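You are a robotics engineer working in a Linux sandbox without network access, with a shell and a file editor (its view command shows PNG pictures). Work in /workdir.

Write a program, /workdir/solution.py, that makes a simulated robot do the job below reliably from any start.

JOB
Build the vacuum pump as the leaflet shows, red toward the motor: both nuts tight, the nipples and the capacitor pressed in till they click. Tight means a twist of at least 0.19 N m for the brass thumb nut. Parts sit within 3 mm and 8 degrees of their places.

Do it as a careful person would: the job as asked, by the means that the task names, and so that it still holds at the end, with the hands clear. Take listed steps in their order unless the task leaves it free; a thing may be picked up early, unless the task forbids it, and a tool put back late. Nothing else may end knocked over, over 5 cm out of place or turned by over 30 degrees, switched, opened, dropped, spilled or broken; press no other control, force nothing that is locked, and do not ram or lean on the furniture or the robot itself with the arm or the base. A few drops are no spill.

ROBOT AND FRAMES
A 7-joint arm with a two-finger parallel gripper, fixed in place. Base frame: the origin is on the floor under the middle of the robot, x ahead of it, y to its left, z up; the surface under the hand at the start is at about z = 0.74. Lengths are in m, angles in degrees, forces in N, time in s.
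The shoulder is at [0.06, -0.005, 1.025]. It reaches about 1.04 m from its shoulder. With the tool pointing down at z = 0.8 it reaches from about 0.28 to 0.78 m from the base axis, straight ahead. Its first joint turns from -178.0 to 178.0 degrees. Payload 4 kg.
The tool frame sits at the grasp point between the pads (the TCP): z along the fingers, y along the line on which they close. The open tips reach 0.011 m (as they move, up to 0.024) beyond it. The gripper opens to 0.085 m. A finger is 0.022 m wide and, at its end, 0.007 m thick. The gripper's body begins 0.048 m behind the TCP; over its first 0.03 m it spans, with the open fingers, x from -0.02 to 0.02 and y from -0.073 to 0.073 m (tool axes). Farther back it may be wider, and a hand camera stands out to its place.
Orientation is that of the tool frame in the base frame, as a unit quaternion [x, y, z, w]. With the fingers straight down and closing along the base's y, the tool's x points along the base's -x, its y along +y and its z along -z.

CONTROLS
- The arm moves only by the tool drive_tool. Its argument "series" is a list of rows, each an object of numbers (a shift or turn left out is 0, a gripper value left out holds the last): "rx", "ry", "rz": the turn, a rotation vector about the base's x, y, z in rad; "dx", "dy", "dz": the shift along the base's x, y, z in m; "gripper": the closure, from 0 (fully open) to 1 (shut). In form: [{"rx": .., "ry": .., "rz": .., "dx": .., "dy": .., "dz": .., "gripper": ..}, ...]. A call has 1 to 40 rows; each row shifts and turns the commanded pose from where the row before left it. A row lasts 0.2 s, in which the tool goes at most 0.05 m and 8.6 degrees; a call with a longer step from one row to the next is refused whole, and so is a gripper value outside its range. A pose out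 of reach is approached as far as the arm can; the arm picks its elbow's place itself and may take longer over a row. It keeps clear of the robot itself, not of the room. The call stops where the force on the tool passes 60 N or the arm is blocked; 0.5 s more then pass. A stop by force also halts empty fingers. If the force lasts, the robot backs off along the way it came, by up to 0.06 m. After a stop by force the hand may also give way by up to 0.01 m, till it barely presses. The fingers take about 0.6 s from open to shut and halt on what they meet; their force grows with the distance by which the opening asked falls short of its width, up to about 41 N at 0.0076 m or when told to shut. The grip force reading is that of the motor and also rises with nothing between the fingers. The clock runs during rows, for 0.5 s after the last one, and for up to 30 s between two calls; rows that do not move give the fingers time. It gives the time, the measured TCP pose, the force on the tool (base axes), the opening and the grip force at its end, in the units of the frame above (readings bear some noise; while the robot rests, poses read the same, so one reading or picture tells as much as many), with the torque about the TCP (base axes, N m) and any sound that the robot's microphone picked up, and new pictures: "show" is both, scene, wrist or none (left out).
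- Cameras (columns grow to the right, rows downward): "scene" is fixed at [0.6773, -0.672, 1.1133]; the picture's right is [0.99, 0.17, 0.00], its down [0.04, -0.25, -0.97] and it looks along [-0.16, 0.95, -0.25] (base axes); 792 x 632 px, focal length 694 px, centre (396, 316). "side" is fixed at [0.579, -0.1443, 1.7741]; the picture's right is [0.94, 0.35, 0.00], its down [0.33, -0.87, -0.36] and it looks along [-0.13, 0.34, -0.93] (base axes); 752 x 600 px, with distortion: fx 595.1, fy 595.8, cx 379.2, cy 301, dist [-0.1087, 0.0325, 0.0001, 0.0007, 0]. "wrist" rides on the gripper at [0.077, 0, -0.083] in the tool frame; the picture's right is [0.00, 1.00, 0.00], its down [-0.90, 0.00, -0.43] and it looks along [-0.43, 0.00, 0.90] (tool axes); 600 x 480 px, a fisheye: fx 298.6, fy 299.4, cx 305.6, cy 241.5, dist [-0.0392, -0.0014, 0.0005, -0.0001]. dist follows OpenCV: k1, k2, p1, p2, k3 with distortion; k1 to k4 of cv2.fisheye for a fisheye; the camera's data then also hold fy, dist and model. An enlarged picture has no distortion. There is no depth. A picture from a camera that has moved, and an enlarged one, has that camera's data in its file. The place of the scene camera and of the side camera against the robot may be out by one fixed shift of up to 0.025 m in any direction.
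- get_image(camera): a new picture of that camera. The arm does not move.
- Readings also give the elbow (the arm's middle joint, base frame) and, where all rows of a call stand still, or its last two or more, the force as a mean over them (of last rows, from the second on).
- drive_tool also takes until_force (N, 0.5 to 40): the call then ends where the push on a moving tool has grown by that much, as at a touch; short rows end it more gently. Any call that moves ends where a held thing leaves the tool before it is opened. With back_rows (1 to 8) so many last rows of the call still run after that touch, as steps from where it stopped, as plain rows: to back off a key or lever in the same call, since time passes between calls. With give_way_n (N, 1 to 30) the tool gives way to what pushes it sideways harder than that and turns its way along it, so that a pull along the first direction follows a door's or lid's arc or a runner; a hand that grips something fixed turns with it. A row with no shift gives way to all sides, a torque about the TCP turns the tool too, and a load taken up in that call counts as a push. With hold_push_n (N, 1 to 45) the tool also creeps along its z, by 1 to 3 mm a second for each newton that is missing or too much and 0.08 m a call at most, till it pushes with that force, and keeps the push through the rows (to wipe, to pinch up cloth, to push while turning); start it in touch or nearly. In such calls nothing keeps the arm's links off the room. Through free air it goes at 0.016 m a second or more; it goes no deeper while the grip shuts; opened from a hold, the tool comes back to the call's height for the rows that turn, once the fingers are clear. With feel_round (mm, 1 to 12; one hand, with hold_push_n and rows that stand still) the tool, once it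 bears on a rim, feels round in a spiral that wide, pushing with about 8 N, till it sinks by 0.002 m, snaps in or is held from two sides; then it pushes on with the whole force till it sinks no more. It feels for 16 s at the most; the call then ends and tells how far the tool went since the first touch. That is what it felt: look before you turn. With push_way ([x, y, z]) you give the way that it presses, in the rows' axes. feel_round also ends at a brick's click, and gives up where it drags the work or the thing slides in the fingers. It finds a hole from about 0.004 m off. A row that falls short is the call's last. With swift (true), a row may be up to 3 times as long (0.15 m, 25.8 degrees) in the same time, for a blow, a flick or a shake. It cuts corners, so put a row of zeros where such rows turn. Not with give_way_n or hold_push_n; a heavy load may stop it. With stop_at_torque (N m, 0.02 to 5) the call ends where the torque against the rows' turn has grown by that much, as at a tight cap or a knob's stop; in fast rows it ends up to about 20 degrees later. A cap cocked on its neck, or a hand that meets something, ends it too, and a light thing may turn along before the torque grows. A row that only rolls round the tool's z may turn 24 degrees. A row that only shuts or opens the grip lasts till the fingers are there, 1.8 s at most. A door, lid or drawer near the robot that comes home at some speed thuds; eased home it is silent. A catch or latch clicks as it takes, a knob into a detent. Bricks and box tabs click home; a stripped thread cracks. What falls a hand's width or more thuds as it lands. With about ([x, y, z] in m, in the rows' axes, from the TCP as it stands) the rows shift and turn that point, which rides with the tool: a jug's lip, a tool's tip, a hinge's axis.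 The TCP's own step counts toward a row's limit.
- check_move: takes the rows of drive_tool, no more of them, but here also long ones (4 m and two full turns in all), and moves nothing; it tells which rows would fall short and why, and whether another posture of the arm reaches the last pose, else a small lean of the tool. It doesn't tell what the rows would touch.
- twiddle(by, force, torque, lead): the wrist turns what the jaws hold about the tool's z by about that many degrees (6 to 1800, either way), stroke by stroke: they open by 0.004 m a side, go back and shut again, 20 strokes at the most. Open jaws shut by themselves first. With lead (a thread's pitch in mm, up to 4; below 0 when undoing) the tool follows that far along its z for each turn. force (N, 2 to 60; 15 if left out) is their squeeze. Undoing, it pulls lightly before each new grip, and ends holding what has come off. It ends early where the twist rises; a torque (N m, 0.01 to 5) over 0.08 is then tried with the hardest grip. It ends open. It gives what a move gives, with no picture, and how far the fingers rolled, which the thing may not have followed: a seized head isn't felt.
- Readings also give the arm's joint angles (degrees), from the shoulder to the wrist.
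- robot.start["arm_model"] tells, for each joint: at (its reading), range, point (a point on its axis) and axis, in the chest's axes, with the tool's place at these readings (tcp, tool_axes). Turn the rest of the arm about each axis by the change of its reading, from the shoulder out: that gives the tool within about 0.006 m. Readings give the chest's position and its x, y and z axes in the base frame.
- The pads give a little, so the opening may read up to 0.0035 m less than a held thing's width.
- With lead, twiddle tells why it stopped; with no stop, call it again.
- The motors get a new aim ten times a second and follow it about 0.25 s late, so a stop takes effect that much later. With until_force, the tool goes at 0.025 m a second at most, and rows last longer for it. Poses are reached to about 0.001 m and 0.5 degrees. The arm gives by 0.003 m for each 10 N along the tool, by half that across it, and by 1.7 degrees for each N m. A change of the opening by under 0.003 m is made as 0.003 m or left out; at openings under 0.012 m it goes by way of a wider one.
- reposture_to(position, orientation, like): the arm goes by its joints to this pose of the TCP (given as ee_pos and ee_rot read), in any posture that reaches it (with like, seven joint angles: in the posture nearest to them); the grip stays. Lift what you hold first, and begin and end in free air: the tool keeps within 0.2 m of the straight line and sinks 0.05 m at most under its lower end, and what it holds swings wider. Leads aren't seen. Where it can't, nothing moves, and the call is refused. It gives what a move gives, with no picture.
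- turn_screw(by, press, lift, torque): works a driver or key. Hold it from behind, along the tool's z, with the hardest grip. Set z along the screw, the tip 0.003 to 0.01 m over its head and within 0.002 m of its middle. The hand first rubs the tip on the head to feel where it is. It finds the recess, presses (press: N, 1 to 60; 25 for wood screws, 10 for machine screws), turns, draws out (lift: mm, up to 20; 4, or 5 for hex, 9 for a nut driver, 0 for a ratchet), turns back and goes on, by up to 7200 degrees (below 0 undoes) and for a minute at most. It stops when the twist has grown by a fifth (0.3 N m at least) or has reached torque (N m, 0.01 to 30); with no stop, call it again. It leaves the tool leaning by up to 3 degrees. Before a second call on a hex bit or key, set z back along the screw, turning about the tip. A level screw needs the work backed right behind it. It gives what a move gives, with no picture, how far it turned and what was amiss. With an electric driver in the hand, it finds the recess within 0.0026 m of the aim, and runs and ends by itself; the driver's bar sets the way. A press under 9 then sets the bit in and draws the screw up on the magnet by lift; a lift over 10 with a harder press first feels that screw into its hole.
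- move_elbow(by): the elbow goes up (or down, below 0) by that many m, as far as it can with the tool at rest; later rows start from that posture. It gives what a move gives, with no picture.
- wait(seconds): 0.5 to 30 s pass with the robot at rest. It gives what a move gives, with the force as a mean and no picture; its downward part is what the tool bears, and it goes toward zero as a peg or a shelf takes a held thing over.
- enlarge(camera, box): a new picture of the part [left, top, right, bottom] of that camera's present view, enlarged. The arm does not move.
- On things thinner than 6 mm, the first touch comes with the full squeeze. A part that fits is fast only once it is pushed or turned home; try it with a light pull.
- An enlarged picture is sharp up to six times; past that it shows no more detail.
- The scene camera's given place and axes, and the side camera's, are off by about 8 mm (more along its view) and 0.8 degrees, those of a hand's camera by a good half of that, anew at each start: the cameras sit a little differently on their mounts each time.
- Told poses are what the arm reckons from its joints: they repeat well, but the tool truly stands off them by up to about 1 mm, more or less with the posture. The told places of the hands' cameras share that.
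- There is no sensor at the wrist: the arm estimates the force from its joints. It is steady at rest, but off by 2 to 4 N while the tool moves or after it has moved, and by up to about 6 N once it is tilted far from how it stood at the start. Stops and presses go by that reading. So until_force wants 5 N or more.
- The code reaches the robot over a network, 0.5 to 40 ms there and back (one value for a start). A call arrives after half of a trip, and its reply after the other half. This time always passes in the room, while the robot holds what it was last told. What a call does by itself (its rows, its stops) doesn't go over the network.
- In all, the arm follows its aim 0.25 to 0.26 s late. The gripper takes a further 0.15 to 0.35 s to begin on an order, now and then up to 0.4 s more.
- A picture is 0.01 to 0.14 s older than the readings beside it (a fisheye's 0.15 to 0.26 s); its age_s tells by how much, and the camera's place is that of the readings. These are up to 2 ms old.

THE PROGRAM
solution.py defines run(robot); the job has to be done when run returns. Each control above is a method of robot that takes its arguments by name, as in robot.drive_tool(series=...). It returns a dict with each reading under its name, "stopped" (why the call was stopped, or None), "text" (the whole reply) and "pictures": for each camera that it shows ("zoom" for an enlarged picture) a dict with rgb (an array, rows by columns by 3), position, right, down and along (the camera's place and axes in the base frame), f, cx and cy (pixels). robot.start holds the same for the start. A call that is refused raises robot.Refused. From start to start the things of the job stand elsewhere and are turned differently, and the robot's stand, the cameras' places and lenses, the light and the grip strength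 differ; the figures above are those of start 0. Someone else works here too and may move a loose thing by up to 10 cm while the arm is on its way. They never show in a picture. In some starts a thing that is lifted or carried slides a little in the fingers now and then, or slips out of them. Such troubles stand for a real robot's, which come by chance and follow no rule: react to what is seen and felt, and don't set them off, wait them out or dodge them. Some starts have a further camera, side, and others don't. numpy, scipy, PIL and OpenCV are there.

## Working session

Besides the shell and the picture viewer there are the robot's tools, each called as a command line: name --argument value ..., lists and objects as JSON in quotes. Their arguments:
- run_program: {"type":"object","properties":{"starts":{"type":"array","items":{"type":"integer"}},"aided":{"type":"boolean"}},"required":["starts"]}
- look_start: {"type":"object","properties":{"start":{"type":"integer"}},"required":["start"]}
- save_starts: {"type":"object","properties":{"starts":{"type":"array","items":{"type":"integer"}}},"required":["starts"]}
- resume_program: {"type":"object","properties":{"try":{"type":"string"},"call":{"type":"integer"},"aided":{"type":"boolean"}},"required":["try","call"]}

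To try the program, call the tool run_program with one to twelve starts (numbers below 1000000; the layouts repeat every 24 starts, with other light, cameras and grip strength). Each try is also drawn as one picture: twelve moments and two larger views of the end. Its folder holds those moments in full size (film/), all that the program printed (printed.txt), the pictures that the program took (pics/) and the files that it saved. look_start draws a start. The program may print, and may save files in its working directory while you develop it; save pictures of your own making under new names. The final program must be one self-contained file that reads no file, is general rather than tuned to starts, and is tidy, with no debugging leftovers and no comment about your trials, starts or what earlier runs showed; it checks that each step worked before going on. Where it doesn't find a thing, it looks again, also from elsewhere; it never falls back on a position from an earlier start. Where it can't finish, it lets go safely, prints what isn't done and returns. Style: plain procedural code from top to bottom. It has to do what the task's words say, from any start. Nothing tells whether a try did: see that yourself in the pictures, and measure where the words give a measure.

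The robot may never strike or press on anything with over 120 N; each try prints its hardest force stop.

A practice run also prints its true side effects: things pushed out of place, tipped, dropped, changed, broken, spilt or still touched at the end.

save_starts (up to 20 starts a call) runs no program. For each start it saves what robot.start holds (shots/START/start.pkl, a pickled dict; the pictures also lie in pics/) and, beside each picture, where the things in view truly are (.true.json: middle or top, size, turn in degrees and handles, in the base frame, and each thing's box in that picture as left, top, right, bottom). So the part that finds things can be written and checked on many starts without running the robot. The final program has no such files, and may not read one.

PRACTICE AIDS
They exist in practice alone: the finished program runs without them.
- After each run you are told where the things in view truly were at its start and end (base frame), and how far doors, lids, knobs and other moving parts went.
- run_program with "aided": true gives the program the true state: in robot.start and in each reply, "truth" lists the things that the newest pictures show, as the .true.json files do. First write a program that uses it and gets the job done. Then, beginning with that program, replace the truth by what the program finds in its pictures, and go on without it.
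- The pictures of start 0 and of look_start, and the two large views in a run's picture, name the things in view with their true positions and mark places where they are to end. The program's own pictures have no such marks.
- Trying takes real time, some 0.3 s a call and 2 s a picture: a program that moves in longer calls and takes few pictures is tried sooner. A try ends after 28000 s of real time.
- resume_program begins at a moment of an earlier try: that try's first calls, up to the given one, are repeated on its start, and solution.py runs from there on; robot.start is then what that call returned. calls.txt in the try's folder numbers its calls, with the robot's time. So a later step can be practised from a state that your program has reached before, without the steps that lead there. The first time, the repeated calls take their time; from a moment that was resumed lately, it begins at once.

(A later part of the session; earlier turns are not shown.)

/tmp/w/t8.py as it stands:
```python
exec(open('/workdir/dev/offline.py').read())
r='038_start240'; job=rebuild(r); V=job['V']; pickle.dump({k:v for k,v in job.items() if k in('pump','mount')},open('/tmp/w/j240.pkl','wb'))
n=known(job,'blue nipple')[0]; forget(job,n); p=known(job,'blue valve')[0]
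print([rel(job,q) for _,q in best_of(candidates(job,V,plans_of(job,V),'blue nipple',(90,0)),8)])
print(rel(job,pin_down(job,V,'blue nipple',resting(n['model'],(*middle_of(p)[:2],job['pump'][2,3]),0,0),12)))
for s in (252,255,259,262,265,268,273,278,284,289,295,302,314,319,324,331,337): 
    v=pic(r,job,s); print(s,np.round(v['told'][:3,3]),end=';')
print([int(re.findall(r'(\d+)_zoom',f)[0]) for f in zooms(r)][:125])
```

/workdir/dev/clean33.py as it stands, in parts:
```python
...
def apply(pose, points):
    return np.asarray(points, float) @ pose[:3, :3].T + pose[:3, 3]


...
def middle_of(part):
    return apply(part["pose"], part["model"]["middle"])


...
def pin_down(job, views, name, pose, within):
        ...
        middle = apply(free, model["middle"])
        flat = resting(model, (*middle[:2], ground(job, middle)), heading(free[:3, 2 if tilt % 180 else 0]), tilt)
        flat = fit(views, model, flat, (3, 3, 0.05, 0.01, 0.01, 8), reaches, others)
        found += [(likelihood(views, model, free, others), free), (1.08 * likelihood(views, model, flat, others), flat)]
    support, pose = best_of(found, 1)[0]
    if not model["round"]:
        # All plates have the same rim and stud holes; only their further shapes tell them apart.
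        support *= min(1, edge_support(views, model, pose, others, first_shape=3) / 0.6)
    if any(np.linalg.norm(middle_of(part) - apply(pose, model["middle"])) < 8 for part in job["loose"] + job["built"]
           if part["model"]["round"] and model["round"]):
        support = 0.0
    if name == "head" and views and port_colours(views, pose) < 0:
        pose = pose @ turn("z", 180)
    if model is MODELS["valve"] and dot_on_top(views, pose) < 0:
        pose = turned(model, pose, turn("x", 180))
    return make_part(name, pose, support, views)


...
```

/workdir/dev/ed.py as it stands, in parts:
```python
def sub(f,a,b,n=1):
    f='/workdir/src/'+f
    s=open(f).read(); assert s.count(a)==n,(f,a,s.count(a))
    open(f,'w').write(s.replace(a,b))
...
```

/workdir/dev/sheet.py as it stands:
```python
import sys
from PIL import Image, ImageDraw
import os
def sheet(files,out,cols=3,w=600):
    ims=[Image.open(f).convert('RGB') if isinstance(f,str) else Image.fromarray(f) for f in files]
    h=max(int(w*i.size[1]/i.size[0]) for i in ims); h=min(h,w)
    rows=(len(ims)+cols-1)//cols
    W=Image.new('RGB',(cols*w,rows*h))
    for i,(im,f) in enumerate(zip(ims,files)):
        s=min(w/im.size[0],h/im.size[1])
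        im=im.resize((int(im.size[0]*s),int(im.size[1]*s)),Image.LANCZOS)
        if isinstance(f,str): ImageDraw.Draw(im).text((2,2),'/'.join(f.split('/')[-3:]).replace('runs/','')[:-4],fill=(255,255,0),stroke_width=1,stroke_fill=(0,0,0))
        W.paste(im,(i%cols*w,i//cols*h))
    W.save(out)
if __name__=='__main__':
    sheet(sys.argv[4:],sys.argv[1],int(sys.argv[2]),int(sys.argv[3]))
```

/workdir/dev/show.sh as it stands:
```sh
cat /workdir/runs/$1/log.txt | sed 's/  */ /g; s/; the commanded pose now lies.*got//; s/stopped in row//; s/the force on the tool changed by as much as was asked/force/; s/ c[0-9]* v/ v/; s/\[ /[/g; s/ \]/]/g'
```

```bash
cd /workdir && cat src/i_build.py
```

```text
# ---------------------------------------------------------------- putting parts in

# For each model: the part that takes it, and three heights over its place: where its foot enters that part,
# below which it may be let go, and down to which the fingers lower it.
FITS = {"piston": ("body", 18, 14.5, 7), "diaphragm": ("body", 62, 3, 0), "chamber plate": ("body", 59, 3, 0),
        "valve plate": ("body", 47, 3, 0), "valve": ("valve plate", 6.5, 3, 0), "gasket": ("body", 37, 6, 3),
        "head": ("body", 35, 3, 0), "collar": ("body", 22, 3, 0), "nut": ("body", 13, 8.5, 5.5),
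        "nipple": ("head", 8, 4, 0), "capacitor": ("body", 12.5, 10, 5)}
CLICKING = ("nipple", "capacitor")


def upright_hand(job, name, place):
    """The hand's turn over a place, in the pump's frame: it closes across the row of studs, or beside the motor."""
    hands = [hand_down(yaw) for yaw in ((90, 270) if name == "capacitor" else (0, 180))]
    outward = heading(apply(job["pump"], place) - job["shoulder"])
    return min(hands, key=lambda hand: abs(wrap(heading((job["pump"] @ hand)[:3, 0]) - outward)))


def tips_over(job, name, place, height, gap):
    """The tool pose that has the fingertips this high over a place."""
    return job["pump"] @ shift(*place) @ shift(z=height + tip_reach(gap)) @ upright_hand(job, name, place)


def seat_of(job, part, place):
    """The tool's pose, as seen from a place, in which the held part sits in that place."""
    yaw = heading((upright_hand(job, part["name"], place) @ part["in_hand"])[:3, 0])
    if not part["model"]["round"]:
        yaw = 0 if part["name"] == "head" else 180 * round(yaw / 180)
    return turn("z", yaw) @ inverse(part["in_hand"])


def sight_pump(job, views, held=()):
    """Adds a picture of the whole pump to the views and measures the pump in them.

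    If the board has slid on the table, all that is known to be on it is moved along.
    """
    body, before, others = MODELS["body"], job["pump"], built(job)[1:] + list(held)
    views.append(look(job, apply(before, (-25, 8, 60)), 105))
    starts = [(0.1, before)] + [(0, pose) for _, pose in slide(views[-1], body, before, 15, 0.5, 2, others)]
    found = []
    for bonus, pose in starts:
        pose = fit(views, body, pose, (1, 1, 0.3, 0.05, 0.05, 0.1), (2, 1.2, 0.8, 0.5), others)
        found.append((edge_support(views, body, pose, others) + bonus, pose))
    pump = best_of(found, 1)[0][1]
    log("   pump", [round(s, 2) for s, _ in found], six(inverse(before) @ pump))  # dev
    note("pump", "body", views, pump, others)  # dev
    if np.linalg.norm(pump[:2, 3] - before[:2, 3]) > 1.5:
        log("   SLID")  # dev
        set_pump(job, raised(pump, before[2, 3] - pump[2, 3]))
        for part in job["loose"] + job["built"]:
            part["pose"] = job["pump"] @ inverse(before) @ part["pose"]
    return pump


def sight_place(job, part, place):
    """Measures the held part and its place in the same pictures. Gives the pose of the place."""
    host, views = FITS[PARTS[part["name"]][0]][0], [look_at_held(job, built(job))]
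    if part["score"] < 0.4 or next_rest(part["model"], part["in_hand"], 9) is not None:
        raise Setback("it has turned in the fingers")
    held = [(part["model"], job["tool"] @ part["in_hand"])]
    pump = sight_pump(job, views, held)
    if host == "body":
        return pump @ shift(*place)
    host = next(other for other in job["built"] if other["name"] == host)
    pose = fit(views, host["model"], pump @ inverse(job["pump"]) @ host["pose"], (1, 1, 0.05, 0.01, 0.01, 1),
               (1.5, 1, 0.6, 0.4), built(job, host) + held)
    log("   host", edge_support(views, host["model"], pose, built(job, host) + held), six(inverse(pump) @ pose))  # dev
    note("host", host["name"], views, pose, built(job, host) + held)  # dev
    return pose @ shift(*np.subtract(place, dict(STEPS)[host["name"]]))


def settle(job, tool):
    """Comes down onto a pose, again if the arm ends beside it. Gives the shift to add to further aims."""
    trim = np.eye(4)
    move(job, tool, step=4)
    for _ in range(3):
        miss = (tool[:3, 3] - job["tool"][:3, 3]) * (1, 1, 0)
        log("   settle", six(inverse(tool) @ job["tool"]))  # dev
        if np.linalg.norm(miss) < 0.45:
            break
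        trim = pose_of(0.8 * miss) @ trim
        move(job, raised(trim @ tool, 4), trim @ tool, step=4)
    return trim


def lower_in(job, part, place):
    """Lowers the held part into its place. Where it catches, it is lifted and aimed anew."""
    _, entry, held, rest = FITS[PARTS[part["name"]][0]]
    for aside in [(0, 0), (0, 0), (0.8, 0), (-0.8, 0), (0, 0.8), (0, -0.8)]:
        travel(job, raised(job["pump"] @ shift(*place) @ seat_of(job, part, place), entry + 10))
        goal = sight_place(job, part, place) @ shift(*aside)
        seat = goal @ seat_of(job, part, place)
        seat = settle(job, raised(seat, entry + 2)) @ seat
        for force in (7, 8):
            short = feel_to(job, raised(seat, rest - 0.5), force)
            log("   down", six(inverse(goal) @ job["tool"] @ part["in_hand"])[:3], job["force"])  # dev
            if rest - 0.5 + short < held:
                return
        move(job, raised(seat, entry + 10), step=8)
    raise Setback("it does not go in")


def press(job, pushes):
    """Pushes along the fingers with each of these forces, until a click is heard; then eases off."""
    for push in pushes:
        if not job["clicked"]:
            call(job, "drive_tool", series=[{}] * 5, hold_push_n=min(push, 45))
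            if push > 45:
                call(job, "drive_tool", series=[{"dz": -0.0001 * (push - 45)}] * 3)
            log("   press", push, job["tool"][2, 3] - job["pump"][2, 3], job["force"], job["clicked"])  # dev
    call(job, "drive_tool", series=[{}] * 3, hold_push_n=6)
    job["aim"] = job["tool"]


def put_in(job, part, place):
    """Puts the held part into its place and lets go of it."""
    job["clicked"] = False
    lower_in(job, part, place)
    if PARTS[part["name"]][0] in CLICKING:
        press(job, [24])
    let_go(job)
    rise(job, 30)


def inspect(job, name, place):
    """The part that stands in a place, with its height over that place; None if none shows there."""
    model, entry = model_of(name), FITS[PARTS[name][0]][1]
    travel(job, tips_over(job, name, place, max(model["height"], entry) + 25, job["gap"]))
    view, axes = look(job, apply(job["pump"], place + model["middle"]), model["radius"] + 18), job["tool"][:3, :3]
    goal = sight_pump(job, [view]) @ shift(*place)
    found, others = [], built(job)
    for z, aside in product(np.arange(-2, entry, 2), (0, -1, 1)):
        if z < 15 or best_of(found, 1)[0][0] < 0.7:
            pose = pose_of(aside * axes[:, 1] + z * UP) @ goal
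            pose = fit([view], model, pose, (0.15, 0.7, 2, 1, 0.5, 1), (1.5, 1, 0.6, 0.4), others, axes)
            found.append((edge_support([view], model, pose, others), pose))
    support, pose = best_of(found, 1)[0]
    part = dict(make_part(name, pose, support, [view]), height=pose[2, 3] - goal[2, 3])
    part["pose"] = job["pump"] @ shift(*place) @ inverse(goal) @ pose
    log("   inspect", support, part["score"], six(inverse(goal) @ pose))  # dev
    note("seated", name, [view], pose, others)  # dev
    return part if part["score"] > (0.25 if job["clicked"] else 0.53) else None


def press_on(job, part, place):
    """Pushes a part down with the fingertips. A nipple is pushed by its shoulder and kept straight by its barb."""
    name, model = part["name"], part["model"]
    nipple = model is MODELS["nipple"]
    level, gap = (20, 8) if nipple else (model["height"], 0 if name == "piston" else 7) if model["round"] else (0, 40)
    open_to(job, 24 if nipple else gap)
    settle(job, tips_over(job, name, place, part["height"] + model["height"] + 5, gap))
    if nipple:
        feel_to(job, raised(job["aim"], -15), 8)
        open_to(job, 0)
    feel_to(job, raised(job["aim"], tips_over(job, name, place, level - 6, gap)[2, 3] - job["tool"][2, 3]), 10)
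    log("   pressed", job["tool"][2, 3] - tips_over(job, name, place, level, gap)[2, 3], job["force"], job["gap"])  # dev
    if PARTS[name][0] in CLICKING or name == "piston":
        press(job, [20] if name == "piston" else [34, 45, 53])
    if nipple:
        open_to(job, 24)
    rise(job, 30)
    open_to(job, 40)


def tighten(job, part, place):
    """Runs a nut down its stud until the wrist feels a twist that is well over the one asked for."""
    open_to(job, 36)
    tool = tips_over(job, "nut", place, part["height"] + 6, 24.5)
    stop, rolled = "", 0
    if feel_to(job, settle(job, raised(tool, 14)) @ tool, 9, 5) < 3.5:
        for _ in range(7):
            free = 360 * (part["height"] + 1.5) - rolled
            torque = 0.3 if stop or free < -300 else 0.4
            reply = call(job, "twiddle", by=float(np.clip(free, 300, 1800)), lead=1.0, torque=torque)
            stop, rolled = reply["stopped"] or "", rolled + reply["fingers rolled"]
            log("   twiddle", rolled, reply["stopped"], job["tool"][2, 3] - tool[2, 3], job["force"])  # dev
            if stop and not ("strokes slip" in stop and torque > 0.3):
                break
        job["aim"] = job["tool"]
    rise(job, 30)
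    if "rose to the torque" not in stop:
        raise Setback("it does not get tight")


def make_fast(job, part, place):
    """Brings a part that stands in its place all the way home, and checks it."""
    name = part["name"]
    unclicked = PARTS[name][0] in CLICKING and not job["clicked"]
    if name == "nut":
        if SKIP_NUTS: job["built"].append(part); return  # dev
        tighten(job, part, place)
        part = inspect(job, name, place)
    elif unclicked or name == "piston" or part["height"] > 2.5:
        press_on(job, part, place)
        part = inspect(job, name, place)
    if part is None:
        raise Setback("it has left its place")
    if not job["clicked"] and (unclicked or part["height"] > 3):
        job["loose"] += [] if name == "nut" else [part]
        raise Setback("it does not go home")
    part["pose"] = shift(*part["pose"][:2, 3], job["pump"][2, 3] + place[2]) @ turn("z", heading(part["pose"][:3, 0]))
    job["built"].append(part)


def recover(job, name, place):
    """After a setback: empties the hand and looks for what it has lost. Gives the part if it stands in its place."""
    if job["held"] is not None:
        put_down(job)
    goal = apply(job["pump"], place)
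    if name in missing(job):
        move(job, raised(job["aim"], 30), until_force=15)
        open_to(job, 60)
        if np.linalg.norm((job["last held"] - goal)[:2]) > 40:
            look_round(job, job["last held"], name)
    part = inspect(job, name, place) if name in missing(job) else None
    if part is None and name in missing(job):
        look_round(job, goal, name)
    return part


def build_step(job, name, place):
    """One step of the leaflet, tried again after each setback."""
    job["clicked"], job["last held"] = False, apply(job["pump"], place)
    for attempt in range(12):
        try:
            part = recover(job, name, place) if attempt else None
            if part is None:
                put_in(job, fetch(job, name), place)
                part = inspect(job, name, place)
            if part is None:
                raise Setback("it does not show in its place")
            make_fast(job, part, place)
            return
        except Setback as setback:
            log(" SETBACK", name, setback)  # dev
            dump(job, "setback%d_%d" % (len(job["built"]), attempt))  # dev
            print(f"{name}: {setback}")
    raise Setback(f"the {name} could not be fitted")


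def stand_clear(job):
    """Sets down what the hand still holds and takes the hand up, away from the pump."""
    for _ in range(3):
        try:
            if job["held"] is not None:
                put_down(job)
            travel(job, ready_pose(job))
            return
        except Setback as setback:
            print(f"Clearing the hand: {setback}")


def run(robot):
    job = start_job(robot)
    try:
        find_bench(job)
        log(six(job["pump"]), six(job["mount"]), six(inverse(job["pump"]) @ job["fixed"][2][1]))  # dev
        for name, place in STEPS:
            dump(job, "job%d" % len(job["built"])); log("STEP", len(job["built"]), name)  # dev
            build_step(job, name, place)
    except Setback as setback:
        print(f"Stopped: {setback}.")
    stand_clear(job)
    left = [name for name, _ in STEPS[len(job["built"]):]]
    print("Not done: " + ", ".join(left) if left else "The pump is built.")
```

```bash
cd /workdir && cat > /tmp/w/e1.py <<'EOF'
exec(open('/workdir/dev/ed.py').read())
sub('g_search.py','''    if any(np.linalg.norm(middle_of(part) - apply(pose, model["middle"])) < 8 for part in job["loose"] + job["built"]
           if part["model"]["round"] and model["round"]):
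''','''    if model["round"] and any(np.linalg.norm(middle_of(part) - apply(pose, model["middle"])) < 10.7
                              for part in job["loose"] + job["built"] if part["model"]["round"]):
''')
EOF
head -30 dev/lib.py; (time python3 /tmp/w/t8.py) 2>&1 | head -3 | cut -c1-900; python3 /tmp/w/e1.py && python3 dev/clean.py && (time python3 /tmp/w/t8.py) 2>&1 | head -3 | cut -c1-900; diff solution.py dev/clean33.py
```

```text
import glob,json,os,sys,time,pickle
from PIL import Image
for _f in sorted(glob.glob('/workdir/src/*.py')): exec(compile(open(_f).read(),_f,'exec'))
sys.path.insert(0,'/workdir/dev')
from sheet import sheet
CAM0=pose_of((76.4,0.9,-83),np.c_[[0,1,0],[-.9026,0,-.4305],[-.4305,0,.9026]])
def load_raw(png,mount=np.eye(4),tool=None,gap=85):
    j=json.load(open(png[:-4]+'.json')); j['rgb']=np.array(Image.open(png).convert('RGB'))
    if tool is None: tool=pose_of(1000*np.array(j['position']),np.c_[j['right'],j['down'],j['along']])@inverse(CAM0)
    return make_view(j,tool,gap,mount)
def overlay(view,items,scale=1,others=(),gain=1.0):
    im=np.clip(view['rgb']*gain,0,255).astype(np.uint8)
    if scale!=1: im=cv2.resize(im,None,fx=scale,fy=scale,interpolation=cv2.INTER_CUBIC)
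    im=np.ascontiguousarray(im)
    for model,pose in items:
        p,t,n=edges_in_view(view,model,pose,others)
        for u in (project(view,apply(pose,p))+.5)*scale-.5:
            cv2.circle(im,(int(u[0]*16),int(u[1]*16)),14,(0,255,0),-1,cv2.LINE_AA,4)
    return im
def six(T): return np.round(np.r_[T[:3,3],np.degrees(Rotation.from_matrix(T[:3,:3]).as_rotvec())],2)
np.set_printoptions(suppress=True,linewidth=160)
def ring_report(pairs,model,reach=.8,xy=False):
    acc={}
    for view,pose in pairs:
        p,t,n=edges_in_view(view,model,pose)
        px,nr=edge_pixels(view,pose,p,t); span=max(3,reach/mm_per_pixel(view,pose[:3,3]))
        pl,w=find_steps(view,px,nr,span); R=pixel_rates(view,apply(pose,p),nr,pose)[:,:3]
        for k in np.unique(n):
            m=n==k; sh=model['shapes'][k//100]; F=np.eye(4) if sh['frame'] is None else sh['frame']
            l=apply(inverse(F),p[m]); d=l[:,:2]-sh['at']; o=unit(np.c_[d-np.clip(d,-sh['core'],sh['core']),np.zeros(m.sum())])
['blue nipple 0.50 t90 [262.  -62.3   7.6]', 'blue nipple 0.32 t30 [266.5 -63.5  16.7]', 'blue nipple 0.29 t12 [267.3 -63.9  23.9]', 'blue nipple 0.28 t98 [268.1 -65.6  28. ]', 'blue nipple 0.27 t13 [271.1 -61.2   5.3]', 'blue nipple 0.26 t81 [271.4 -61.    8.2]']
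blue nipple 0.48 t0 [-40.6 -80.6  16.5]
252 [536. 166. 965.];255 [471. 290. 967.];259 [ 466.   84. 1086.];262 [ 364.  277. 1087.];265 [ 495.  348. 1085.];268 [ 598.  153. 1085.];273 [ 742. -200. 1139.];278 [ 667.  -30. 1146.];284 [ 555.   82. 1147.];289 [ 443.  194. 1146.];295 [ 332.  306. 1146.];302 [ 221.  418. 1146.];314 [ 692.  -57. 1146.];319 [ 580.   54. 1145.];324 [ 468.  166. 1146.];331 [ 356.  277. 1146.];337 [ 245.  390. 1146.];[4, 8, 13, 17, 20, 24, 27, 32, 37, 41, 46, 52, 53, 58, 59, 63, 64, 69, 70, 75, 76, 80, 81, 85, 88, 93, 102, 103, 112, 113, 124, 125, 129, 132, 136, 145, 146, 154, 155, 158, 162, 167, 178, 179, 190, 191, 194, 197, 203, 212, 213, 220, 221, 225, 228, 232, 240, 241, 248, 249, 252, 255, 259, 262, 265, 268, 273, 274, 278, 279, 284, 285, 289, 290, 295, 296, 302, 303, 307, 310, 314, 315, 319, 320, 324, 325, 331, 332, 337, 338, 343, 344, 350, 351, 354, 357, 360, 363, 369, 370, 374, 375, 379, 380, 384, 
unused top: ['run']
1913 lines; longest 120 ; over 125: []
['blue nipple 0.50 t90 [262.  -62.3   7.6]', 'blue nipple 0.32 t30 [266.5 -63.5  16.7]', 'blue nipple 0.29 t12 [267.3 -63.9  23.9]', 'blue nipple 0.28 t98 [268.1 -65.6  28. ]', 'blue nipple 0.27 t13 [271.1 -61.2   5.3]', 'blue nipple 0.26 t81 [271.4 -61.    8.2]']
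blue nipple 0.00 t0 [-40.6 -80.6  16.5]
252 [536. 166. 965.];255 [471. 290. 967.];259 [ 466.   84. 1086.];262 [ 364.  277. 1087.];265 [ 495.  348. 1085.];268 [ 598.  153. 1085.];273 [ 742. -200. 1139.];278 [ 667.  -30. 1146.];284 [ 555.   82. 1147.];289 [ 443.  194. 1146.];295 [ 332.  306. 1146.];302 [ 221.  418. 1146.];314 [ 692.  -57. 1146.];319 [ 580.   54. 1145.];324 [ 468.  166. 1146.];331 [ 356.  277. 1146.];337 [ 245.  390. 1146.];[4, 8, 13, 17, 20, 24, 27, 32, 37, 41, 46, 52, 53, 58, 59, 63, 64, 69, 70, 75, 76, 80, 81, 85, 88, 93, 102, 103, 112, 113, 124, 125, 129, 132, 136, 145, 146, 154, 155, 158, 162, 167, 178, 179, 190, 191, 194, 197, 203, 212, 213, 220, 221, 225, 228, 232, 240, 241, 248, 249, 252, 255, 259, 262, 265, 268, 273, 274, 278, 279, 284, 285, 289, 290, 295, 296, 302, 303, 307, 310, 314, 315, 319, 320, 324, 325, 331, 332, 337, 338, 343, 344, 350, 351, 354, 357, 360, 363, 369, 370, 374, 375, 379, 380, 384, 
1134,1135c1134,1135
<     if model["round"] and any(np.linalg.norm(middle_of(part) - apply(pose, model["middle"])) < 10.7
<                               for part in job["loose"] + job["built"] if part["model"]["round"]):
---
>     if any(np.linalg.norm(middle_of(part) - apply(pose, model["middle"])) < 8 for part in job["loose"] + job["built"]
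>            if part["model"]["round"] and model["round"]):
```

```bash
cd /workdir && cp solution.py dev/clean39.py && rm -rf src_v39 && cp -r src src_v39
```

```text
(no output)
```

run_program --starts '[296,297,298,299,300,302]'

```text
start 296: the program ran to its end; ended at 1292 s after 691 calls; force stops 0; side effects: none; picture: runs/039_start296/film.png
truly, at the start (base frame, m): piston middle [0.557, 0.321, 0.759], turned 115.0 degrees; diaphragm middle [0.724, 0.438, 0.756], turned -12.0 degrees; chamber plate middle [0.47, 0.545, 0.756], turned -19.0 degrees; valve plate middle [0.395, 0.417, 0.755], turned 87.0 degrees; red valve middle [0.455, 0.3, 0.757], turned 138.0 degrees; blue valve middle [0.462, 0.126, 0.757], turned -75.0 degrees; pump gasket middle [0.636, 0.342, 0.759], turned -90.0 degrees; pump head middle [0.653, -0.057, 0.76], turned 88.0 degrees; steel collar middle [0.726, 0.155, 0.748], turned -89.0 degrees; steel collar middle [0.483, -0.111, 0.754], turned 14.0 degrees; brass thumb nut middle [0.424, -0.029, 0.757], turned 85.0 degrees; brass thumb nut middle [0.538, -0.154, 0.757], turned 5.0 degrees; red hose nipple middle [0.683, -0.155, 0.758], turned -164.0 degrees; blue hose nipple middle [0.416, -0.148, 0.758], turned 45.0 degrees; motor capacitor middle [0.476, -0.18, 0.762], turned 18.0 degrees; blue plug middle [0.48, -0.439, 0.746], turned 90.0 degrees
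truly, at the end (base frame, m): piston middle [0.571, 0.122, 0.797], turned 173.0 degrees; diaphragm middle [0.571, 0.122, 0.813], turned 90.0 degrees; chamber plate middle [0.571, 0.123, 0.815], turned 90.0 degrees; valve plate middle [0.57, 0.122, 0.826], turned 90.0 degrees; red valve middle [0.571, 0.135, 0.832], turned -164.0 degrees; blue valve middle [0.571, 0.109, 0.832], turned -1.0 degrees; pump gasket middle [0.571, 0.122, 0.832], turned -90.0 degrees; pump head middle [0.571, 0.122, 0.844], turned -90.0 degrees; steel collar middle [0.571, 0.162, 0.851], turned -112.0 degrees; steel collar middle [0.571, 0.083, 0.851], turned 112.0 degrees; brass thumb nut middle [0.571, 0.161, 0.862], turned 125.0 degrees; brass thumb nut middle [0.571, 0.083, 0.862], turned 52.0 degrees; red hose nipple middle [0.571, 0.134, 0.863], turned -38.0 degrees; blue hose nipple middle [0.571, 0.109, 0.863], turned -161.0 degrees; motor capacitor middle [0.623, 0.206, 0.784], turned -127.0 degrees; pump body middle [0.586, 0.157, 0.809], turned -90.0 degrees
diaphragm: it is no longer where it was
The pump is built.

start 297: the program ran to its end; ended at 1353 s after 706 calls; force stops 0; side effects: none; picture: runs/039_start297/film.png
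truly, at the start (base frame, m): piston middle [0.438, 0.377, 0.759], turned -45.0 degrees; diaphragm middle [0.428, 0.527, 0.766], turned 173.0 degrees; chamber plate middle [0.452, 0.19, 0.756], turned -120.0 degrees; valve plate middle [0.267, 0.395, 0.755], turned 39.0 degrees; red valve middle [0.495, 0.279, 0.757], turned -34.0 degrees; blue valve middle [0.439, 0.295, 0.757], turned 28.0 degrees; pump gasket middle [0.491, 0.479, 0.759], turned -45.0 degrees; pump head middle [0.718, -0.062, 0.76], turned -151.0 degrees; steel collar middle [0.609, 0.158, 0.754], turned -156.0 degrees; steel collar middle [0.606, 0.026, 0.754], turned -29.0 degrees; brass thumb nut middle [0.36, 0.295, 0.757], turned -10.0 degrees; brass thumb nut middle [0.703, 0.038, 0.757], turned -33.0 degrees; red hose nipple middle [0.807, 0.004, 0.758], turned 98.0 degrees; blue hose nipple middle [0.781, 0.111, 0.758], turned 85.0 degrees; motor capacitor middle [0.851, 0.076, 0.762], turned 16.0 degrees; pump body middle [0.586, 0.313, 0.809], turned -45.0 degrees
truly, at the end (base frame, m): piston middle [0.601, 0.278, 0.797], turned -135.0 degrees; diaphragm middle [0.6, 0.278, 0.813], turned 135.0 degrees; chamber plate middle [0.601, 0.278, 0.815], turned 135.0 degrees; valve plate middle [0.601, 0.277, 0.826], turned -45.0 degrees; red valve middle [0.592, 0.286, 0.832], turned -125.0 degrees; blue valve middle [0.61, 0.268, 0.832], turned -59.0 degrees; pump gasket middle [0.601, 0.278, 0.832], turned 135.0 degrees; pump head middle [0.6, 0.277, 0.844], turned -45.0 degrees; steel collar middle [0.573, 0.306, 0.851], turned 144.0 degrees; steel collar middle [0.628, 0.251, 0.851], turned -68.0 degrees; brass thumb nut middle [0.628, 0.25, 0.862], turned 177.0 degrees; brass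 thumb nut middle [0.573, 0.305, 0.862], turned -129.0 degrees; red hose nipple middle [0.592, 0.286, 0.863], turned 168.0 degrees; blue hose nipple middle [0.609, 0.269, 0.863], turned 169.0 degrees; motor capacitor middle [0.578, 0.374, 0.784], turned -42.0 degrees; pump body middle [0.586, 0.313, 0.809], turned -45.0 degrees
collar: it is no longer where it was
The pump is built.

start 298: the program ran to its end; ended at 1309 s after 689 calls; force stops 0; side effects: none; picture: runs/039_start298/film.png
truly, at the start (base frame, m): piston middle [0.44, 0.273, 0.759], turned -136.0 degrees; diaphragm middle [0.387, 0.413, 0.757], turned -140.0 degrees; chamber plate middle [0.294, 0.447, 0.756], turned 41.0 degrees; valve plate middle [0.422, 0.124, 0.755], turned -31.0 degrees; red valve middle [0.469, 0.247, 0.757], turned -123.0 degrees; blue valve middle [0.475, 0.163, 0.757], turned 67.0 degrees; pump gasket middle [0.491, 0.409, 0.759], turned -45.0 degrees; pump head middle [0.77, 0.136, 0.76], turned -45.0 degrees; steel collar middle [0.484, 0.077, 0.754], turned 41.0 degrees; steel collar middle [0.701, -0.056, 0.754], turned 6.0 degrees; brass thumb nut middle [0.655, 0.078, 0.757], turned 24.0 degrees; brass thumb nut middle [0.917, 0.063, 0.757], turned 61.0 degrees; red hose nipple middle [0.743, 0.08, 0.758], turned -17.0 degrees; blue hose nipple middle [0.873, 0.005, 0.758], turned 119.0 degrees; motor capacitor middle [0.757, -0.023, 0.762], turned -46.0 degrees; pump body middle [0.586, 0.243, 0.809], turned -45.0 degrees
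truly, at the end (base frame, m): piston middle [0.6, 0.208, 0.797], turned 147.0 degrees; diaphragm middle [0.601, 0.207, 0.813], turned 135.0 degrees; chamber plate middle [0.601, 0.207, 0.815], turned -45.0 degrees; valve plate middle [0.601, 0.207, 0.826], turned -45.0 degrees; red valve middle [0.592, 0.215, 0.832], turned 162.0 degrees; blue valve middle [0.61, 0.198, 0.832], turned 7.0 degrees; pump gasket middle [0.601, 0.207, 0.832], turned -45.0 degrees; pump head middle [0.601, 0.207, 0.844], turned -46.0 degrees; steel collar middle [0.573, 0.234, 0.851], turned -21.0 degrees; steel collar middle [0.629, 0.179, 0.851], turned -41.0 degrees; brass thumb nut middle [0.573, 0.235, 0.862], turned -86.0 degrees; brass thumb nut middle [0.628, 0.18, 0.862], turned -15.0 degrees; red hose nipple middle [0.592, 0.216, 0.863], turned -120.0 degrees; blue hose nipple middle [0.61, 0.198, 0.863], turned 170.0 degrees; motor capacitor middle [0.578, 0.303, 0.784], turned -53.0 degrees; pump body middle [0.587, 0.243, 0.809], turned -45.0 degrees
chamber plate: it slipped out of the fingers
The pump is built.

start 299: the program ran to its end; ended at 1312 s after 696 calls; force stops 0; side effects: none; picture: runs/039_start299/film.png
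truly, at the start (base frame, m): piston middle [0.327, 0.38, 0.759], turned 36.0 degrees; diaphragm middle [0.172, 0.305, 0.757], turned -53.0 degrees; chamber plate middle [0.088, 0.457, 0.756], turned -164.0 degrees; valve plate middle [0.324, 0.612, 0.755], turned 35.0 degrees; red valve middle [0.371, 0.241, 0.757], turned -127.0 degrees; blue valve middle [0.264, 0.307, 0.757], turned 52.0 degrees; pump gasket middle [0.349, 0.479, 0.759], turned -45.0 degrees; pump head middle [0.746, 0.1, 0.76], turned 29.0 degrees; steel collar middle [0.385, 0.131, 0.754], turned 95.0 degrees; steel collar middle [0.673, 0.025, 0.754], turned 126.0 degrees; brass thumb nut middle [0.337, 0.198, 0.757], turned 162.0 degrees; brass thumb nut middle [0.596, 0.146, 0.757], turned 44.0 degrees; red hose nipple middle [0.523, 0.013, 0.758], turned 132.0 degrees; blue hose nipple middle [0.494, 0.031, 0.758], turned 19.0 degrees; motor capacitor middle [0.568, 0.004, 0.762], turned 31.0 degrees; pump body middle [0.445, 0.313, 0.809], turned -45.0 degrees
truly, at the end (base frame, m): piston middle [0.459, 0.278, 0.797], turned -71.0 degrees; diaphragm middle [0.459, 0.277, 0.813], turned 135.0 degrees; chamber plate middle [0.46, 0.278, 0.815], turned 134.0 degrees; valve plate middle [0.46, 0.277, 0.826], turned -45.0 degrees; red valve middle [0.451, 0.286, 0.832], turned 156.0 degrees; blue valve middle [0.468, 0.268, 0.832], turned -55.0 degrees; pump gasket middle [0.46, 0.278, 0.832], turned 134.0 degrees; pump head middle [0.46, 0.277, 0.844], turned -45.0 degrees; steel collar middle [0.432, 0.305, 0.851], turned 34.0 degrees; steel collar middle [0.487, 0.25, 0.851], turned 89.0 degrees; brass thumb nut middle [0.487, 0.25, 0.862], turned 16.0 degrees; brass thumb nut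 middle [0.432, 0.305, 0.862], turned -62.0 degrees; red hose nipple middle [0.451, 0.286, 0.863], turned -133.0 degrees; blue hose nipple middle [0.468, 0.268, 0.863], turned -80.0 degrees; motor capacitor middle [0.437, 0.374, 0.784], turned 11.0 degrees; pump body middle [0.445, 0.313, 0.809], turned -45.0 degrees
The pump is built.

start 300: the program ran to its end; ended at 1380 s after 740 calls; force stops 0; side effects: none; picture: runs/039_start300/film.png
truly, at the start (base frame, m): piston middle [0.419, 0.35, 0.759], turned 128.0 degrees; diaphragm middle [0.321, 0.642, 0.767], turned 132.0 degrees; chamber plate middle [0.28, 0.71, 0.756], turned -176.0 degrees; valve plate middle [0.213, 0.431, 0.755], turned -168.0 degrees; red valve middle [0.367, 0.412, 0.757], turned 100.0 degrees; blue valve middle [0.395, 0.308, 0.757], turned -49.0 degrees; pump gasket middle [0.42, 0.55, 0.759], turned -45.0 degrees; pump head middle [0.735, 0.306, 0.76], turned -39.0 degrees; steel collar middle [0.868, 0.212, 0.754], turned 23.0 degrees; steel collar middle [0.565, 0.08, 0.754], turned 14.0 degrees; brass thumb nut middle [0.506, 0.238, 0.757], turned -28.0 degrees; brass thumb nut middle [0.622, 0.012, 0.757], turned -94.0 degrees; red hose nipple middle [0.637, 0.109, 0.758], turned 159.0 degrees; blue hose nipple middle [0.687, 0.261, 0.758], turned -55.0 degrees; motor capacitor middle [0.683, 0.048, 0.763], turned -102.0 degrees
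truly, at the end (base frame, m): piston middle [0.53, 0.349, 0.797], turned 37.0 degrees; diaphragm middle [0.53, 0.349, 0.813], turned -46.0 degrees; chamber plate middle [0.53, 0.349, 0.815], turned 135.0 degrees; valve plate middle [0.53, 0.349, 0.826], turned 134.0 degrees; red valve middle [0.522, 0.357, 0.832], turned -7.0 degrees; blue valve middle [0.539, 0.34, 0.832], turned -137.0 degrees; pump gasket middle [0.53, 0.349, 0.832], turned 135.0 degrees; pump head middle [0.53, 0.349, 0.844], turned -45.0 degrees; steel collar middle [0.558, 0.321, 0.851], turned 12.0 degrees; steel collar middle [0.502, 0.376, 0.851], turned -47.0 degrees; brass thumb nut middle [0.502, 0.376, 0.862], turned -148.0 degrees; brass thumb nut middle [0.558, 0.321, 0.862], turned 155.0 degrees; red hose nipple middle [0.522, 0.358, 0.863], turned -147.0 degrees; blue hose nipple middle [0.539, 0.34, 0.863], turned -123.0 degrees; motor capacitor middle [0.507, 0.445, 0.785], turned -63.0 degrees; pump body middle [0.516, 0.384, 0.809], turned -45.0 degrees
red valve: it is no longer where it was
red valve: it slipped out of the fingers
collar: it slipped out of the fingers
The pump is built.

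start 302: the program ran to its end; ended at 1435 s after 763 calls; force stops 0; side effects: none; picture: runs/039_start302/film.png
truly, at the start (base frame, m): piston middle [0.592, 0.256, 0.759], turned 167.0 degrees; diaphragm middle [0.701, 0.391, 0.765], turned 127.0 degrees; chamber plate middle [0.488, 0.423, 0.756], turned 62.0 degrees; valve plate middle [0.477, 0.282, 0.755], turned -144.0 degrees; red valve middle [0.528, 0.209, 0.757], turned -173.0 degrees; blue valve middle [0.527, 0.141, 0.757], turned 70.0 degrees; pump gasket middle [0.686, 0.292, 0.759], turned -90.0 degrees; pump head middle [0.627, -0.23, 0.76], turned 95.0 degrees; steel collar middle [0.725, 0.036, 0.754], turned -78.0 degrees; steel collar middle [0.685, -0.228, 0.754], turned -98.0 degrees; brass thumb nut middle [0.478, -0.021, 0.757], turned 103.0 degrees; brass thumb nut middle [0.74, -0.245, 0.757], turned -97.0 degrees; red hose nipple middle [0.565, -0.097, 0.758], turned 20.0 degrees; blue hose nipple middle [0.57, -0.245, 0.758], turned -28.0 degrees; motor capacitor middle [0.532, -0.207, 0.762], turned -22.0 degrees; pump body middle [0.636, 0.107, 0.809], turned -90.0 degrees
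truly, at the end (base frame, m): piston middle [0.621, 0.072, 0.797], turned -128.0 degrees; diaphragm middle [0.622, 0.072, 0.813], turned -90.0 degrees; chamber plate middle [0.621, 0.072, 0.815], turned 90.0 degrees; valve plate middle [0.622, 0.072, 0.826], turned -90.0 degrees; red valve middle [0.622, 0.085, 0.832], turned -114.0 degrees; blue valve middle [0.622, 0.06, 0.832], turned 144.0 degrees; pump gasket middle [0.621, 0.072, 0.832], turned -90.0 degrees; pump head middle [0.621, 0.073, 0.844], turned -90.0 degrees; steel collar middle [0.621, 0.11, 0.851], turned 13.0 degrees; steel collar middle [0.622, 0.033, 0.851], turned 7.0 degrees; brass thumb nut middle [0.621, 0.111, 0.862], turned 137.0 degrees; brass thumb nut middle [0.621, 0.033, 0.862], turned -56.0 degrees; red hose nipple middle [0.621, 0.085, 0.863], turned 127.0 degrees; blue hose nipple middle [0.621, 0.06, 0.863], turned 40.0 degrees; motor capacitor middle [0.673, 0.156, 0.785], turned -66.0 degrees; pump body middle [0.636, 0.107, 0.809], turned -90.0 degrees
nut: the fingers did not get round it
red nipple: it slipped out of the fingers
The pump is built.
```

```bash
cd /workdir && ls runs/039_start296 runs/039_start296/film && cat dev/ev.sh && sh dev/ev.sh '039*' | cut -c1-220 | head -80; cat dev/pics.py
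```

```text
runs/039_start296:
calls.txt
film
film.png
pics
printed.txt
solution.py

runs/039_start296/film:
00_0s.png
01_41s.png
02_84s.png
03_132s.png
04_186s.png
05_264s.png
06_369s.png
07_510s.png
08_788s.png
09_977s.png
10_1144s.png
11_1292s.png
for d in /workdir/runs/$1; do echo "== $(basename $d)"; sh /workdir/dev/show.sh $(basename $d) | grep -E "SETBACK|STOP|UNWIND|OFF|ROUND|SURVEY|MAKE|ONPUMP|SLID|CRASH|END|PRINT (Stop|Not|The|Clear)|Error|line [0-9]${2:+|$2}" | grep -v 'None | snap' | sed 's/\(SURVEY [^]]*]\).*/\1/' | cut -c1-${W:-170}; done
== 039_start296
== 039_start297
== 039_start298
== 039_start299
== 039_start300
== 039_start302
import sys; sys.path.insert(0,'/workdir/dev')
from sheet import sheet
from PIL import Image
import numpy as np, json
L=['/workdir/runs/%s/pics/%03d_zoom.png'%(a.split(':')[0],int(n)) for a in sys.argv[3:] for n in a.split(':')[1].split(',')]
for l in L: print(l[-14:],np.round(json.load(open(l[:-4]+'.json'))['position'],3))
sheet([np.array(Image.open(l).convert('RGB')) for l in L],'/tmp/w/a.png',int(sys.argv[2]),int(sys.argv[1]))cat: /workdir/runs/039_start296/log.txt: No such file or directory
cat: /workdir/runs/039_start297/log.txt: No such file or directory
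cat: /workdir/runs/039_start298/log.txt: No such file or directory
cat: /workdir/runs/039_start299/log.txt: No such file or directory
cat: /workdir/runs/039_start300/log.txt: No such file or directory
cat: /workdir/runs/039_start302/log.txt: No such file or directory
```

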